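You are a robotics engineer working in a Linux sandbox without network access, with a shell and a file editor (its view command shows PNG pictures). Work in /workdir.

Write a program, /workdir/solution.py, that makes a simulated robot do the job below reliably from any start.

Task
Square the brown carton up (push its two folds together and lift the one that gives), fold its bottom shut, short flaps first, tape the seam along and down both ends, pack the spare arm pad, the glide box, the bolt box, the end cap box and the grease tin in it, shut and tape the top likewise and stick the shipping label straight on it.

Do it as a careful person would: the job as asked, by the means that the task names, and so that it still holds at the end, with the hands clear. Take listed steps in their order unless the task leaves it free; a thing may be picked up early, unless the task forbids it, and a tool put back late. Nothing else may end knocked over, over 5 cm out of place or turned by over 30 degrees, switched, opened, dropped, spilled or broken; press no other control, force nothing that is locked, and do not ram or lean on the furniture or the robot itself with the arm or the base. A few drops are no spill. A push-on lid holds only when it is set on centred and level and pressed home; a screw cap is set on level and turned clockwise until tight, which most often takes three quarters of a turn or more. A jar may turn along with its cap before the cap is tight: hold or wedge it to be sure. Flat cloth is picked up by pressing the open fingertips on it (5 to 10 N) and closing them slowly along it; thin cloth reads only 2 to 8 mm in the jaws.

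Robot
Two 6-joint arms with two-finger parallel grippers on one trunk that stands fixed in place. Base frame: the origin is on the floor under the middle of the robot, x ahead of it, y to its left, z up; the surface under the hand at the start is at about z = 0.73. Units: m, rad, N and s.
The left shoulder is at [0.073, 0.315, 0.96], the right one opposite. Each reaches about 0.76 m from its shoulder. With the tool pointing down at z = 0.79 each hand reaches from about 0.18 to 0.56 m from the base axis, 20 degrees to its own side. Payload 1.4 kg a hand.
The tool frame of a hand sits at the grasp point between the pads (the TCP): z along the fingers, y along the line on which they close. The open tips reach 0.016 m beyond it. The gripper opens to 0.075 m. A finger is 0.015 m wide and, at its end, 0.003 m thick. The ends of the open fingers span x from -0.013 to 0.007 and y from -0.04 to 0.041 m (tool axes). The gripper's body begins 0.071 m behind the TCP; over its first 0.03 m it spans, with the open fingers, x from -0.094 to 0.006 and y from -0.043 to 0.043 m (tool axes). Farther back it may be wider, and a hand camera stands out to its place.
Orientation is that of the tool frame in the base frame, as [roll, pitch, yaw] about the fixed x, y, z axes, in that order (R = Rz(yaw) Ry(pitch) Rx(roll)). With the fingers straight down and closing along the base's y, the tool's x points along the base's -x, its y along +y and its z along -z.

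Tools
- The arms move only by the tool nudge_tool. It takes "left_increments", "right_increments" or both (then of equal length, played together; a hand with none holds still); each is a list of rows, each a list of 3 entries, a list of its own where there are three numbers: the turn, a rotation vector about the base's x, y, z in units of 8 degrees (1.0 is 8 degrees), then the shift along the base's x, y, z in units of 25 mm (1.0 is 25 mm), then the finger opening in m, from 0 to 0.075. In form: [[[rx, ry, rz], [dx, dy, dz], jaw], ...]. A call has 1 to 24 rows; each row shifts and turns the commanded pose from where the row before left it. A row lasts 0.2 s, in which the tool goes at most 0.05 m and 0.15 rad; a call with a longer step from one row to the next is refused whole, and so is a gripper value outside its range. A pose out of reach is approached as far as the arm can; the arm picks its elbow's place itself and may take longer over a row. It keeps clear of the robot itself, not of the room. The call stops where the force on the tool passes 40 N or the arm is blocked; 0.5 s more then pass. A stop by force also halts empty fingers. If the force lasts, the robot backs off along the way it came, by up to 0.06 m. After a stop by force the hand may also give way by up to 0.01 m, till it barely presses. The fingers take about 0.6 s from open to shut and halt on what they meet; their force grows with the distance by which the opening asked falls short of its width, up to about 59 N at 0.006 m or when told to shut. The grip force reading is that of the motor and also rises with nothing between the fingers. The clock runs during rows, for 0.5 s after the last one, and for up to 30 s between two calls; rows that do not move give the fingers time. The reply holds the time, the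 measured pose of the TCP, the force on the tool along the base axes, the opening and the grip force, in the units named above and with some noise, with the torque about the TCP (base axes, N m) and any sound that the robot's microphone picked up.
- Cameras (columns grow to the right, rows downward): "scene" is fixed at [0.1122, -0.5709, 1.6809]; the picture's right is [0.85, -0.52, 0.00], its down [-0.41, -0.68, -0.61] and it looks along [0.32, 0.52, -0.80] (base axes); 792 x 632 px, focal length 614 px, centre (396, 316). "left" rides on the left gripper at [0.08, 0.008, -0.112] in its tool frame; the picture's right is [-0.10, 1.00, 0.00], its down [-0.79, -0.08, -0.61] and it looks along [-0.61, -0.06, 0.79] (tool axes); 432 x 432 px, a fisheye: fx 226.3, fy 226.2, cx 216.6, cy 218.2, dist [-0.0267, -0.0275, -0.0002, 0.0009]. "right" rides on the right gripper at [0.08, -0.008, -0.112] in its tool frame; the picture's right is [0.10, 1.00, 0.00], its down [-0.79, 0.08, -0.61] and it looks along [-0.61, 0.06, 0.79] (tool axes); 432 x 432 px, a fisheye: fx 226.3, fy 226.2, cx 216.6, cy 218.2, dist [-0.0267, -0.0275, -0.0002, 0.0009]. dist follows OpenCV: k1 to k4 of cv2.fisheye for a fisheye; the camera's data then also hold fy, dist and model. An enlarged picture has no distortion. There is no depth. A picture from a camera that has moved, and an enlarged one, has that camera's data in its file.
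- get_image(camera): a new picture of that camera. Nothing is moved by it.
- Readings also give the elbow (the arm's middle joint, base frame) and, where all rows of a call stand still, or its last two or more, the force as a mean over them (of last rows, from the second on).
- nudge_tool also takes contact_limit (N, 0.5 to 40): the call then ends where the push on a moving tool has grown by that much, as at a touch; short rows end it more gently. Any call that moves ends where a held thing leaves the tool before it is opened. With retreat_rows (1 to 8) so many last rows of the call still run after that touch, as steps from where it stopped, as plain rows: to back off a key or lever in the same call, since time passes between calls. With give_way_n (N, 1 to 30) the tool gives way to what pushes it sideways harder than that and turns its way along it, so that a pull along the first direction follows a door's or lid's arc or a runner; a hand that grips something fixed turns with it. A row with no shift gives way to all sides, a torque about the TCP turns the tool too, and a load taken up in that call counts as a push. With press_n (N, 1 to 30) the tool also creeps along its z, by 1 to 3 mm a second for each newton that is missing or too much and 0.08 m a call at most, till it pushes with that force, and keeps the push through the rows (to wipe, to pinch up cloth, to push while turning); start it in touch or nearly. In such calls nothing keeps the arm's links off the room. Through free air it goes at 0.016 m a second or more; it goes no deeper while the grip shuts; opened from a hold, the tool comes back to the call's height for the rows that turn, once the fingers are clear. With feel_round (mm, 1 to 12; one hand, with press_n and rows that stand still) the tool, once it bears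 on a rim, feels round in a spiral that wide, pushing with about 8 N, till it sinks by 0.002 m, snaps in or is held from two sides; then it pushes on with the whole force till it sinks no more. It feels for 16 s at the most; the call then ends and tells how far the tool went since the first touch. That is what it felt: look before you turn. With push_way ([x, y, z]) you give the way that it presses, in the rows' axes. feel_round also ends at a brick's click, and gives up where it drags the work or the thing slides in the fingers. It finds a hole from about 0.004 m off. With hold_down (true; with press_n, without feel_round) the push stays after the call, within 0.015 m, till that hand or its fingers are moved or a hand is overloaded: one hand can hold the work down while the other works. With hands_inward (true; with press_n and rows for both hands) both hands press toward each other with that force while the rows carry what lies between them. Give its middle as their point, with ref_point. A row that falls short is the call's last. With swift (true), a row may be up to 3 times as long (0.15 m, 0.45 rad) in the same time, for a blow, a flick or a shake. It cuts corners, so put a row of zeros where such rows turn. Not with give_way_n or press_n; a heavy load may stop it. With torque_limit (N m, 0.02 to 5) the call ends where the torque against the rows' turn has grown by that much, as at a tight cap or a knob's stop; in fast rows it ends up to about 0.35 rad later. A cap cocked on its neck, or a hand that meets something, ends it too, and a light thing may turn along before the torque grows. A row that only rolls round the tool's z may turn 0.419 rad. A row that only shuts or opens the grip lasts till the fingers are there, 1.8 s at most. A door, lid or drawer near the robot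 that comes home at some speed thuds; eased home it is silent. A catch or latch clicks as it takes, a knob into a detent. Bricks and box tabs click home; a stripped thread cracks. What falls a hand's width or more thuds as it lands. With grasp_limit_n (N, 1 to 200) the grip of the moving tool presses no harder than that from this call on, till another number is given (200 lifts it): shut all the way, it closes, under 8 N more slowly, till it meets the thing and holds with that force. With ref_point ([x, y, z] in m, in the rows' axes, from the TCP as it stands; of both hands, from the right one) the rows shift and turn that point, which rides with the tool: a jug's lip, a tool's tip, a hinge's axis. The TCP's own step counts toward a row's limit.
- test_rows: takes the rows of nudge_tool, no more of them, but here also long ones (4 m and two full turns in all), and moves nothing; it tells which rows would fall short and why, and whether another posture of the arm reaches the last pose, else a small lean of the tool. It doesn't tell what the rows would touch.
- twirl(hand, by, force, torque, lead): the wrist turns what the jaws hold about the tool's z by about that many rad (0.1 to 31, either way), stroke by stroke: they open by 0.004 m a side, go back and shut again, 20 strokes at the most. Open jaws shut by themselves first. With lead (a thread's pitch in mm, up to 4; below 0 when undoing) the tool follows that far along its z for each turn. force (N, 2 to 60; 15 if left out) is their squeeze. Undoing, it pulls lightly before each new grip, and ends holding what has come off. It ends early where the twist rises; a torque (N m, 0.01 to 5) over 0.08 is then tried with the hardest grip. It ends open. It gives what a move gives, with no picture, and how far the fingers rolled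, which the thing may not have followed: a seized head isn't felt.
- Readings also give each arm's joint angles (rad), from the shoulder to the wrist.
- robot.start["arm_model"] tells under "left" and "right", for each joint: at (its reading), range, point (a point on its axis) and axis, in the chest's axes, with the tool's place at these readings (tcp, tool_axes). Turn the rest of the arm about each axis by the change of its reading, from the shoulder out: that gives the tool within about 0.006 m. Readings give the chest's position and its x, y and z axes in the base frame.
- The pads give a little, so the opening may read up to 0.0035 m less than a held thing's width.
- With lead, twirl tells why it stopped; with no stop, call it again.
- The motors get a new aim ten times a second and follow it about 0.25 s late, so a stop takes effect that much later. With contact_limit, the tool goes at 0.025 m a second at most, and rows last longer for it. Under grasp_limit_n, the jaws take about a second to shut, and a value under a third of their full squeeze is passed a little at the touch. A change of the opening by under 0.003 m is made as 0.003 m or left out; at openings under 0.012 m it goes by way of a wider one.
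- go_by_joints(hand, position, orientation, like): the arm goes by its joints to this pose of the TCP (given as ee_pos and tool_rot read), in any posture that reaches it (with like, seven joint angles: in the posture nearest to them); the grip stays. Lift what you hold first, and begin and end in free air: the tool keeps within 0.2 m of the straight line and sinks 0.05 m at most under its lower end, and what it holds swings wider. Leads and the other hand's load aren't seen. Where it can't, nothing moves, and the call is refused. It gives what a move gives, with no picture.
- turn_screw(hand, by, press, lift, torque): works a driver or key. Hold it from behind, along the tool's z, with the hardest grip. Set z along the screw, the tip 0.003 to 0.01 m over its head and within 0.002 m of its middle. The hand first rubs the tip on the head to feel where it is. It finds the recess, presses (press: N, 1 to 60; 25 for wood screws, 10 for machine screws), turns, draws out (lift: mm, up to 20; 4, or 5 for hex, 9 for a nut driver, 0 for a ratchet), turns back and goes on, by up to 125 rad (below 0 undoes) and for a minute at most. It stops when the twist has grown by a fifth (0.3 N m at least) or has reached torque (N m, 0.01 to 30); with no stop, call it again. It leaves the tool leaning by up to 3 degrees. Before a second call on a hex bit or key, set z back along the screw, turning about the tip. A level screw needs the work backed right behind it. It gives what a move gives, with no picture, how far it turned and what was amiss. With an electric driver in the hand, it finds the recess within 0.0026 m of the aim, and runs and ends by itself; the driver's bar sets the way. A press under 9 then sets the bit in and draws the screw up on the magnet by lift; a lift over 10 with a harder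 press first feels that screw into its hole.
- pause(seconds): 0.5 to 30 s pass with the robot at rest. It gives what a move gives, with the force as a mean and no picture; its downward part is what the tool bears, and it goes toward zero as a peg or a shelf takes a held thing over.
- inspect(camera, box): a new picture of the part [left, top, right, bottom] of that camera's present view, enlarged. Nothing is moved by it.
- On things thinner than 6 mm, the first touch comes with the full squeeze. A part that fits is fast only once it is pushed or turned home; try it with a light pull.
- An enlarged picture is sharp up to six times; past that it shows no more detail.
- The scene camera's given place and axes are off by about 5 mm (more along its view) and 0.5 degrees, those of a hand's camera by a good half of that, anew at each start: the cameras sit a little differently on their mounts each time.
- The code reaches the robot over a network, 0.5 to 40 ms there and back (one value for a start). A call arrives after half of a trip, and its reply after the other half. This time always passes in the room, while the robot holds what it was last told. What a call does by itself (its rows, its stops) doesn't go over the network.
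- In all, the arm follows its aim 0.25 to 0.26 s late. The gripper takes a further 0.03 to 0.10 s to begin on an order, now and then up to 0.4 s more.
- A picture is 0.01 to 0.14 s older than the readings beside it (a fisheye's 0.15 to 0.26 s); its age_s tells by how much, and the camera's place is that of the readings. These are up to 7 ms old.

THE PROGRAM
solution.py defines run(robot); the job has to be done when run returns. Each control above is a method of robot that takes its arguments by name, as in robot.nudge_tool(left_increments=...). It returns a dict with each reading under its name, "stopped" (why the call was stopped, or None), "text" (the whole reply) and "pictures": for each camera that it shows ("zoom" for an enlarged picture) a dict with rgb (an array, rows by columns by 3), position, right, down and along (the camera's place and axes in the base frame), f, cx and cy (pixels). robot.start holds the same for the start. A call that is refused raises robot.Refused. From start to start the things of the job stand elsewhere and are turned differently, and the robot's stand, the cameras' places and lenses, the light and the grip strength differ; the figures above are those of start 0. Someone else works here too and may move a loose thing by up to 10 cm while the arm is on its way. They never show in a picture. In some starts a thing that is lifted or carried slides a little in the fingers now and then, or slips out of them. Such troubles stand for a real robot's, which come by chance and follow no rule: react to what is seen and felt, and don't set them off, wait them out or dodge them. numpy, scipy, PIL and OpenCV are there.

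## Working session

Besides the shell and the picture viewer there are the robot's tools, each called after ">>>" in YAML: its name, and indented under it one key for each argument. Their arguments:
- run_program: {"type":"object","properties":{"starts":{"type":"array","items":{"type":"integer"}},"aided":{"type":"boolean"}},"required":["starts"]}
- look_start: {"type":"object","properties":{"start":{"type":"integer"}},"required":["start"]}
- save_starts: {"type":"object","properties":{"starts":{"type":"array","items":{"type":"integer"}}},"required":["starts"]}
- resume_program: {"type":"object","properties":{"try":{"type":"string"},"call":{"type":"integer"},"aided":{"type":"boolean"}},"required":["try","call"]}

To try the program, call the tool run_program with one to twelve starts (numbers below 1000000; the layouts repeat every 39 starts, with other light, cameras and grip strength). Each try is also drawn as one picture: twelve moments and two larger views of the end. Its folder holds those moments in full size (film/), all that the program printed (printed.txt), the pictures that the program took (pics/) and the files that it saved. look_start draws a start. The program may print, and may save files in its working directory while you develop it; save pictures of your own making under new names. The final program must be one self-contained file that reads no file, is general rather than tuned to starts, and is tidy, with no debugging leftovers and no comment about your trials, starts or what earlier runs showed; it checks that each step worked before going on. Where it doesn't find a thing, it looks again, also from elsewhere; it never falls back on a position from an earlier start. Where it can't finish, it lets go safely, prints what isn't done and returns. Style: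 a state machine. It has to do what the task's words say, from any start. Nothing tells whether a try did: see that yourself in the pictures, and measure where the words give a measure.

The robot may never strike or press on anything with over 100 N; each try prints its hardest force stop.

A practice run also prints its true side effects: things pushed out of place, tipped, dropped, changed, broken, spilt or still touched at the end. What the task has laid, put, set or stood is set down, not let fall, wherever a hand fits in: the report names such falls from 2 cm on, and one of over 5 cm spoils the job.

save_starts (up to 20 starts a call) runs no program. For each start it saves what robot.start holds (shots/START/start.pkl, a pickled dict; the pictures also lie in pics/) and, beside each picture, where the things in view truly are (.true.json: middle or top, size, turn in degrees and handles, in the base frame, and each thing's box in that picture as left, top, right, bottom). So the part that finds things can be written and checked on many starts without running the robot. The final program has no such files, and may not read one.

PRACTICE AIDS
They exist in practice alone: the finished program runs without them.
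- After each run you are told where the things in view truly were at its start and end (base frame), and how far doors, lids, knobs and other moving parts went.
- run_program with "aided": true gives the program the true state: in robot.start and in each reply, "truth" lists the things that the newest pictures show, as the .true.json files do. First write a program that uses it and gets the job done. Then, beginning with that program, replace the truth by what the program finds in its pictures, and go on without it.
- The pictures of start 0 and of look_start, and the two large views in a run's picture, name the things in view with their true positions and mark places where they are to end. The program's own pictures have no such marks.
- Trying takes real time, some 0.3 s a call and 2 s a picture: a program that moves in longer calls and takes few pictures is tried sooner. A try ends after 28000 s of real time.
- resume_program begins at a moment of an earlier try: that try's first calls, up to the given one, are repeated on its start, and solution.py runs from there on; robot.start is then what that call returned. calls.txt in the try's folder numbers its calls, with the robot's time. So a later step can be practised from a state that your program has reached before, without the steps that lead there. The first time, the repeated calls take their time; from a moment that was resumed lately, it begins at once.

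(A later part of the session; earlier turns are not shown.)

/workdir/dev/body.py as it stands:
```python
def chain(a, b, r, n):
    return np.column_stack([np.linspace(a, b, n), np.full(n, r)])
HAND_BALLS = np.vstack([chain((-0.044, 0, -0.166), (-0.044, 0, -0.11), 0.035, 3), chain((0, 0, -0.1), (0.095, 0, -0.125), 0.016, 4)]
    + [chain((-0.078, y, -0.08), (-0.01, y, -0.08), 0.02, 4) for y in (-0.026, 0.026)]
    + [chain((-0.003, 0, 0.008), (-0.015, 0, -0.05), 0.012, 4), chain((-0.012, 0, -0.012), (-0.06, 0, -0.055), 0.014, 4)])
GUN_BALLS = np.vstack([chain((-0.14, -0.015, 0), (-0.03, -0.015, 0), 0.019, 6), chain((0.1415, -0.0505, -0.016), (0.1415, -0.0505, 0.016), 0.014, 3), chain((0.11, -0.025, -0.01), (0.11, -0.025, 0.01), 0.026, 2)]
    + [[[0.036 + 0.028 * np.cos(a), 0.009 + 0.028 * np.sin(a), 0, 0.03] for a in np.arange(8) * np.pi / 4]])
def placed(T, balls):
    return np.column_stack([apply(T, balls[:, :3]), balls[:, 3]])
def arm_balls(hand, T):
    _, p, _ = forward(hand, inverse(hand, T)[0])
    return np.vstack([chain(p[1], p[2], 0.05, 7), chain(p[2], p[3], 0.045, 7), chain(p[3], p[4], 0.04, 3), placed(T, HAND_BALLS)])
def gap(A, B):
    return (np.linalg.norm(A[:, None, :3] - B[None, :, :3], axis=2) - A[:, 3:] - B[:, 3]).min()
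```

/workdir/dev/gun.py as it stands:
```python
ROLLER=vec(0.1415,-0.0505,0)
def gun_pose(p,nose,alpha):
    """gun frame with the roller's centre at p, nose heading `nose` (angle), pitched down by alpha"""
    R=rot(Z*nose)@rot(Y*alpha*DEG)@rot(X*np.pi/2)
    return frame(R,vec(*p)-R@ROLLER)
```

View /workdir/view/m.png

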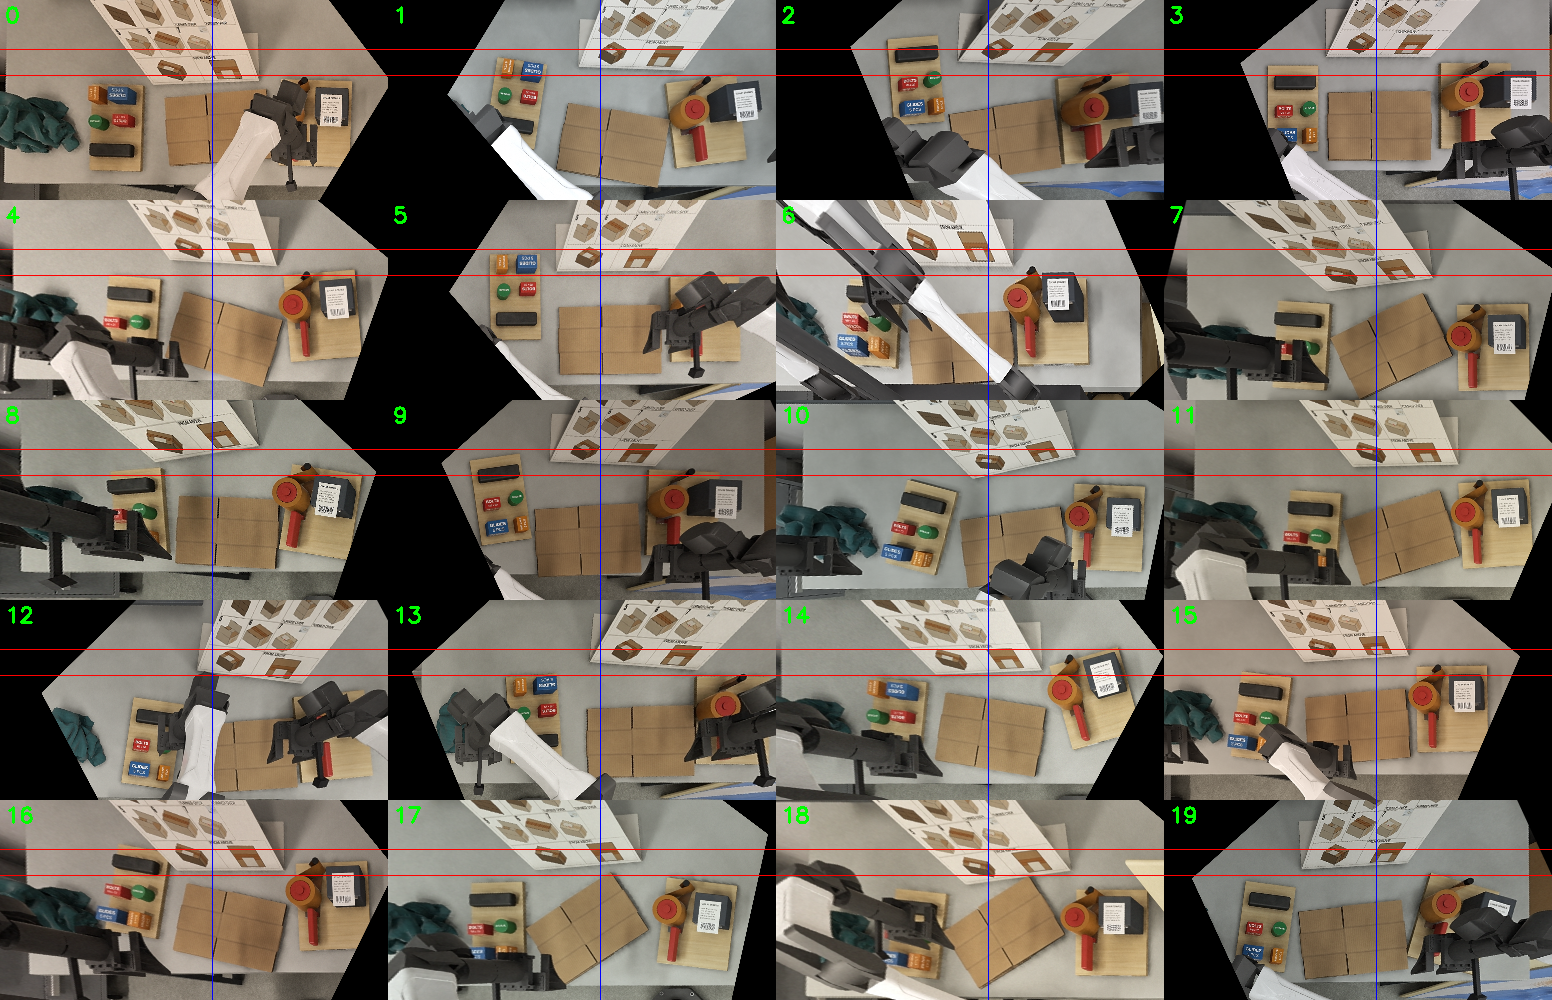

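```bash
cd /workdir; ls; ls src dev; wc -l src/*.py dev/job2.py dev/rig0.py dev/e16.py dev/gun.py
```

```text
dev
pics
runs
shots
solution.py
src
start0
view
dev:
body.py
cams.pkl
carton.py
common.py
e1.py
e10.py
e11.py
e12.py
e13.py
e14.py
e15.py
e16.py
e17.py
e2.py
e3.py
e4.py
e5.py
e6.py
e7.py
e8.py
e9.py
eye0.py
fit1.py
fit2.py
gun.py
job0.py
job1.py
job2.py
kin.py
l
lab.py
mk.py
montage.py
ov.py
rig0.py
scan1.py
scan10.py
scan11.py
scan2.py
scan3.py
scan4.py
scan5.py
scan6.py
scan7.py
scan8.py
scan9.py
t1.py
t10.py
t11.py
t12.py
t2.py
t3.py
t4.py
t5.py
t6.py
t7.py
t8.py
t9.py
truth.py
v

src:
arms.py
body.py
eyes.py
geometry.py
shapes.py
vision.py
  231 src/arms.py
   51 src/body.py
  121 src/eyes.py
  118 src/geometry.py
  104 src/shapes.py
  262 src/vision.py
  287 dev/job2.py
  146 dev/rig0.py
   18 dev/e16.py
    5 dev/gun.py
 1343 total
```

```bash
cd /workdir; cat src/geometry.py src/shapes.py src/body.py
```

```text
from collections import namedtuple

import numpy as np
import cv2
from scipy.spatial.transform import Rotation

HANDS = ('left', 'right')
SIDE = {'left': 1, 'right': -1}
X, Y, Z = np.eye(3)
DEG = np.pi / 180
SHOULDER = {'left': np.array([0.06, 0.3, 0.96]), 'right': np.array([0.06, -0.3, 0.96])}
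SHOULDER_OUT, UPPER_ARM, FOREARM, FOREARM_BEND = 0.02, 0.264, 0.2522, 0.2402
WRIST_LINK, HAND_LENGTH, FINGER_OFFSET, TIP = 0.074, 0.1662, 0.044, 0.016
JOINT_LOW = np.array([-2.5, -1.536, 0.035, -1.536, -1.536, -2.059])
JOINT_HIGH = np.array([2.5, 2.059, 3.054, 1.536, 1.536, 2.059])


def vec(*a):
    return np.array(a, float)


def unit(v):
    return np.asarray(v, float) / np.linalg.norm(v)


def rot(v):
    return cv2.Rodrigues(np.asarray(v, float))[0]


def rotvec(R):
    return Rotation.from_matrix(R).as_rotvec()


def frame(R, p):
    T = np.eye(4)
    T[:3, :3], T[:3, 3] = R, p
    return T


def shift(*v):
    return frame(np.eye(3), vec(*v).ravel())


def turn(v, about=(0, 0, 0)):
    R = rot(v)
    return frame(R, np.asarray(about) - R @ about)


def inv(T):
    return frame(T[:3, :3].T, -T[:3, :3].T @ T[:3, 3])


def apply(T, P):
    return np.asarray(P, float) @ T[:3, :3].T + T[:3, 3]


def tool(p, z, x):
    """Tool frame at p with the fingers along z and the camera side toward x."""
    z = unit(z)
    x = unit(x - np.dot(x, z) * z)
    return frame(np.column_stack([x, np.cross(z, x), z]), p)


def blend(A, B, s):
    return frame(rot(s * rotvec(B[:3, :3] @ A[:3, :3].T)) @ A[:3, :3], A[:3, 3] + s * (B[:3, 3] - A[:3, 3]))


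def forward(hand, q):
    """Tool frame, and a point and an axis for each joint."""
    e, n = vec(np.cos(q[0]), np.sin(q[0]), 0), vec(-np.sin(q[0]), np.cos(q[0]), 0)
    way = lambda a: np.sin(a) * e + np.cos(a) * Z
    shoulder = SHOULDER[hand] + SHOULDER_OUT * e
    elbow = shoulder + UPPER_ARM * way(q[1])
    wrist = elbow + FOREARM * way(q[1] + q[2] - FOREARM_BEND)
    d, m = way(q[1] + q[2] + q[3]), way(q[1] + q[2] + q[3] + np.pi / 2)
    knuckle = wrist + WRIST_LINK * d
    z = np.cos(q[4]) * d + np.sin(q[4]) * n
    y = np.cos(q[4]) * n - np.sin(q[4]) * d
    x, y = np.cos(q[5]) * m + np.sin(q[5]) * y, np.cos(q[5]) * y - np.sin(q[5]) * m
    T = frame(np.column_stack([x, y, z]), knuckle + HAND_LENGTH * z + FINGER_OFFSET * x)
    return T, np.array([SHOULDER[hand], shoulder, elbow, wrist, knuckle, knuckle]), np.array([Z, n, n, n, -m, z])


def inverse(hand, T):
    """Joint angles for a tool frame, and their margin to the nearest limit (below 0: out of reach)."""
    x, z = T[:3, 0], T[:3, 2]
    k = T[:3, 3] - HAND_LENGTH * z - FINGER_OFFSET * x - SHOULDER[hand]
    pan = np.arctan2(k[1], k[0])
    e, n = vec(np.cos(pan), np.sin(pan), 0), vec(-np.sin(pan), np.cos(pan), 0)
    side = np.arcsin(np.clip(z @ n, -1, 1))
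    pitch = (np.arctan2(z @ e, z[2]) + 1.0) % (2 * np.pi) - 1.0
    d, m = np.sin(pitch) * e + np.cos(pitch) * Z, np.cos(pitch) * e - np.sin(pitch) * Z
    roll = np.arctan2(x @ (np.cos(side) * n - np.sin(side) * d), x @ m)
    r, h = k @ e - SHOULDER_OUT - WRIST_LINK * np.sin(pitch), k[2] - WRIST_LINK * np.cos(pitch)
    c = (r * r + h * h - UPPER_ARM ** 2 - FOREARM ** 2) / (2 * UPPER_ARM * FOREARM)
    bend = np.arccos(np.clip(c, -1, 1))
    lift = np.arctan2(r, h) - np.arctan2(FOREARM * np.sin(bend), UPPER_ARM + FOREARM * np.cos(bend))
    q = vec(pan, lift, bend + FOREARM_BEND, pitch - lift - bend - FOREARM_BEND, side, roll)
    return q, min((q - JOINT_LOW).min(), (JOINT_HIGH - q).min(), 2.5 * (0.985 - c))


def read_pose(reply, hand):
    return frame(Rotation.from_euler('xyz', reply[hand + '_tool_rot']).as_matrix(), reply[hand + '_ee_pos'])


def pieces_between(A, B, length, angle):
    """In how many pieces the way between two poses must be cut to keep each within a length and an angle."""
    longest = max(np.linalg.norm((B - A)[:3, 3]) / length, np.linalg.norm(rotvec(B[:3, :3] @ A[:3, :3].T)) / angle)
    return max(1, int(np.ceil(longest - 1e-6)))


def poke(p, z, x=-X):
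    """Tool frame with the fingertips at p."""
    return tool(np.asarray(p) - TIP * unit(z), z, x)


def raised(pose, height):
    return shift(0, 0, height) @ pose


# ---------------------------------------------------------------- the things, as boxes and discs

TABLE, BOARD = 0.73, 0.012
LENGTH, WIDTH, CARD, FLAP, SLOT = 0.24, 0.17, 0.004, 0.086, 0.007
CREASES = (0.051, 0.047)
ROLLER, ROLLER_RADIUS = vec(0.1415, -0.0505, 0.002), 0.012
GREY, BROWN, WOOD, AMBER, RED, BLUE, GREEN, BLACK, WHITE = range(9)
LYING, ON_FLAPS, ON_BOTTOM = range(3)

Part = namedtuple('Part', 'pose half colour disc')


def box(pose, size, colour):
    return Part(pose, np.asarray(size, float) / 2, colour, False)


def disc(pose, diameter, height, colour):
    return Part(pose, vec(diameter, diameter, height) / 2, colour, True)


def placed(pose, parts):
    return [part._replace(pose=pose @ part.pose) for part in parts]


def level(x, y, yaw, z=TABLE):
    return frame(rot(yaw * Z), (x, y, z))


def heading(pose):
    return np.arctan2(pose[1, 0], pose[0, 0])


def slid(pose, x):
    """A pose shifted by x[:2] on the table and turned by x[2] about its own upright."""
    return shift(x[0], x[1], 0) @ turn(x[2] * Z, pose[:3, 3]) @ pose


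# Each thing's frame lies under it, on what it stands on; the gun's lies in its middle, with x toward its nose.
SHAPES = {
    'order board': [box(shift(0, 0, BOARD / 2), (0.34, 0.2, BOARD), WOOD)],
    'packing board': [box(shift(0, 0, BOARD / 2), (0.34, 0.28, BOARD), WOOD)],
    'spare arm pad': [box(shift(0, 0, 0.012), (0.158, 0.047, 0.023), BLACK)],
    'glide box': [box(shift(0, 0, 0.019), (0.075, 0.05, 0.038), BLUE)],
    'bolt box': [box(shift(0, 0, 0.015), (0.06, 0.04, 0.03), RED)],
    'end cap box': [box(shift(0, 0, 0.017), (0.055, 0.04, 0.034), AMBER)],
    'grease tin': [disc(shift(0, 0, 0.015), 0.052, 0.03, GREEN)],
    'feeder': [box(shift(0, 0, 0.037), (0.106, 0.119, 0.074), BLACK)],
    'label': [box(np.eye(4), (0.114, 0.076, 0.001), WHITE)],
    'gun': [disc(shift(0.036, 0.0095, 0.002), 0.107, 0.047, AMBER), disc(shift(0.036, 0.0095, 0.006), 0.072, 0.04, RED),
            box(shift(-0.089, -0.016, 0.001), (0.125, 0.02, 0.027), RED), disc(shift(ROLLER), 0.024, 0.047, AMBER),
            disc(shift(ROLLER + 0.001 * Z), 0.022, 0.05, BLACK),
            box(shift(0.1137, 0.0007, 0.002) @ turn(-49.6 * DEG * Z), (0.114, 0.001, 0.047), AMBER)],
}
GUN_HEIGHT, LABEL_ON_FEEDER = 0.029, shift(-0.031, 0, 0.075)


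def wall_frames(opening):
    """The frames of the front, left, back and right wall: x along the tube, y along the wall, z inward.

    They are given from the tube's middle, with y toward the left wall and z toward the back wall."""
    rise = WIDTH * vec(0, -np.cos(opening), np.sin(opening))
    corners = np.array([-LENGTH * Y - rise, LENGTH * Y - rise, LENGTH * Y + rise, -LENGTH * Y + rise]) / 2
    frames = []
    for a, b in zip(corners, np.roll(corners, -1, 0)):
        along = unit(b - a)
        inward = vec(0, -along[2], along[1])
        frames.append(frame(np.column_stack([X, along, inward]), (a + b) / 2 - inward * CARD / 2))
    return frames


class Carton(namedtuple('Carton', 'place stance opening flaps')):
    """The carton. Its place lies on the table, under the front wall when it lies and else under its middle, with y
    along the long walls. The flaps' angles are those of the end that faces the robot or faces up."""

    def middle(self):
        if self.stance == LYING:
            return self.place @ shift(0, 0, CARD / 2) @ inv(wall_frames(self.opening)[0])
        height = CREASES[0] + (FLAP if self.stance == ON_FLAPS else CARD)
        return self.place @ shift(0, 0, height) @ turn(np.pi / 2 * Y)

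    def parts(self):
        parts, far_end = [], np.pi / 2 if self.stance == ON_BOTTOM else 0.0
        for i, wall in enumerate(wall_frames(self.opening)):
            span, crease = (LENGTH, WIDTH)[i % 2], CREASES[i % 2]
            parts.append(box(wall, (2 * crease, span, CARD), BROWN))
            for end, angle in ((-1, self.flaps[i]), (1, far_end)):
                hinge = wall @ shift(end * crease, 0, CARD / 2) @ turn(-end * angle * Y)
                parts.append(box(hinge @ shift(end * FLAP / 2, 0, -CARD / 2), (FLAP, span - SLOT, CARD), BROWN))
        return placed(self.middle(), parts)


def clearance(balls, parts):
    """The least gap between any of the balls and any of the parts."""
    if not parts:
        return 1.0
    poses, half = np.array([part.pose for part in parts]), np.array([part.half for part in parts])
    local = np.einsum('pji,pbj->pbi', poses[:, :3, :3], balls[:, :3] - poses[:, None, :3, 3])
    beyond = np.abs(local) - half[:, None]
    discs = np.array([part.disc for part in parts])
    beyond[discs, :, 0] = np.hypot(local[discs, :, 0], local[discs, :, 1]) - half[discs, :1]
    beyond[discs, :, 1] = -1
    return (np.linalg.norm(np.maximum(beyond, 0), axis=2) + np.minimum(beyond.max(2), 0) - balls[:, 3]).min()


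# ---------------------------------------------------------------- the robot's own shape

# Cuts through a finger: height along the tool's z, its far edge along x, its thickness.
FINGER = np.array([[0.016, -0.008, 0.003], [0.0, -0.014, 0.008], [-0.02, -0.034, 0.014], [-0.04, -0.056, 0.022],
                   [-0.055, -0.09, 0.028], [-0.07, -0.094, 0.028]])
FINGER_EDGE = 0.006
UPPER_BALLS, ARM_BALLS = 6, 16


def chain(a, b, radius, count):
    """Balls (x, y, z, radius) in a row."""
    return np.column_stack([np.linspace(a, b, count), np.full(count, radius)])


def moved(pose, balls):
    return np.column_stack([apply(pose, balls[:, :3]), balls[:, 3]])


PALM = np.vstack([chain((-0.044, 0, -0.166), (-0.044, 0, -0.11), 0.035, 3),
                  chain((0, 0, -0.1), (0.07, 0, -0.118), 0.012, 4), [[0.092, 0, -0.124, 0.022]]]
                 + [chain((-0.078, y, -0.08), (-0.01, y, -0.08), 0.02, 4) for y in (-0.026, 0.026)])
FINGER_BALLS = np.vstack([chain((-0.002, 0, 0.008), (-0.01, 0, -0.05), 0.01, 5),
                          chain((-0.014, 0, -0.014), (-0.06, 0, -0.055), 0.012, 4)])


def ball_gap(some, others):
    return (np.linalg.norm(some[:, None, :3] - others[:, :3], axis=2) - some[:, 3:] - others[:, 3]).min()


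def arm_balls(hand, q, jaw):
    """Balls that cover an arm from its shoulder to its fingertips."""
    T, p, _ = forward(hand, q)
    fingers = [FINGER_BALLS + [0, side * (jaw / 2 + 0.002), 0, 0] for side in (-1, 1)]
    return np.vstack([chain(p[1], p[2], 0.05, 6), chain(p[2], p[3], 0.045, 7), chain(p[3], p[4], 0.04, 3),
                      moved(T, np.vstack([PALM] + fingers))])


def hand_hulls(jaw, margin):
    """Convex pieces of a hand in the tool's frame, grown by a margin."""
    def cut(z, xs, ys):
        return [(x, y, z) for x in xs for y in ys]

    hulls = [cut(-0.056, (-0.09, 0.008), (-0.052, 0, 0.052)) + cut(-0.1, (-0.09, 0.008), (-0.052, 0, 0.052)),
             cut(-0.09, (-0.07, -0.015), (-0.033, 0.033)) + cut(-0.17, (-0.07, -0.015), (-0.033, 0.033))]
    for side in (-1, 1):
        cuts = [cut(z + margin, (far - margin, FINGER_EDGE + margin),
                    side * (jaw / 2 + vec(-margin, thick + margin))) for z, far, thick in FINGER]
        hulls += [a + b for a, b in zip(cuts, cuts[1:])]
    return [np.array(hull) for hull in hulls]
```

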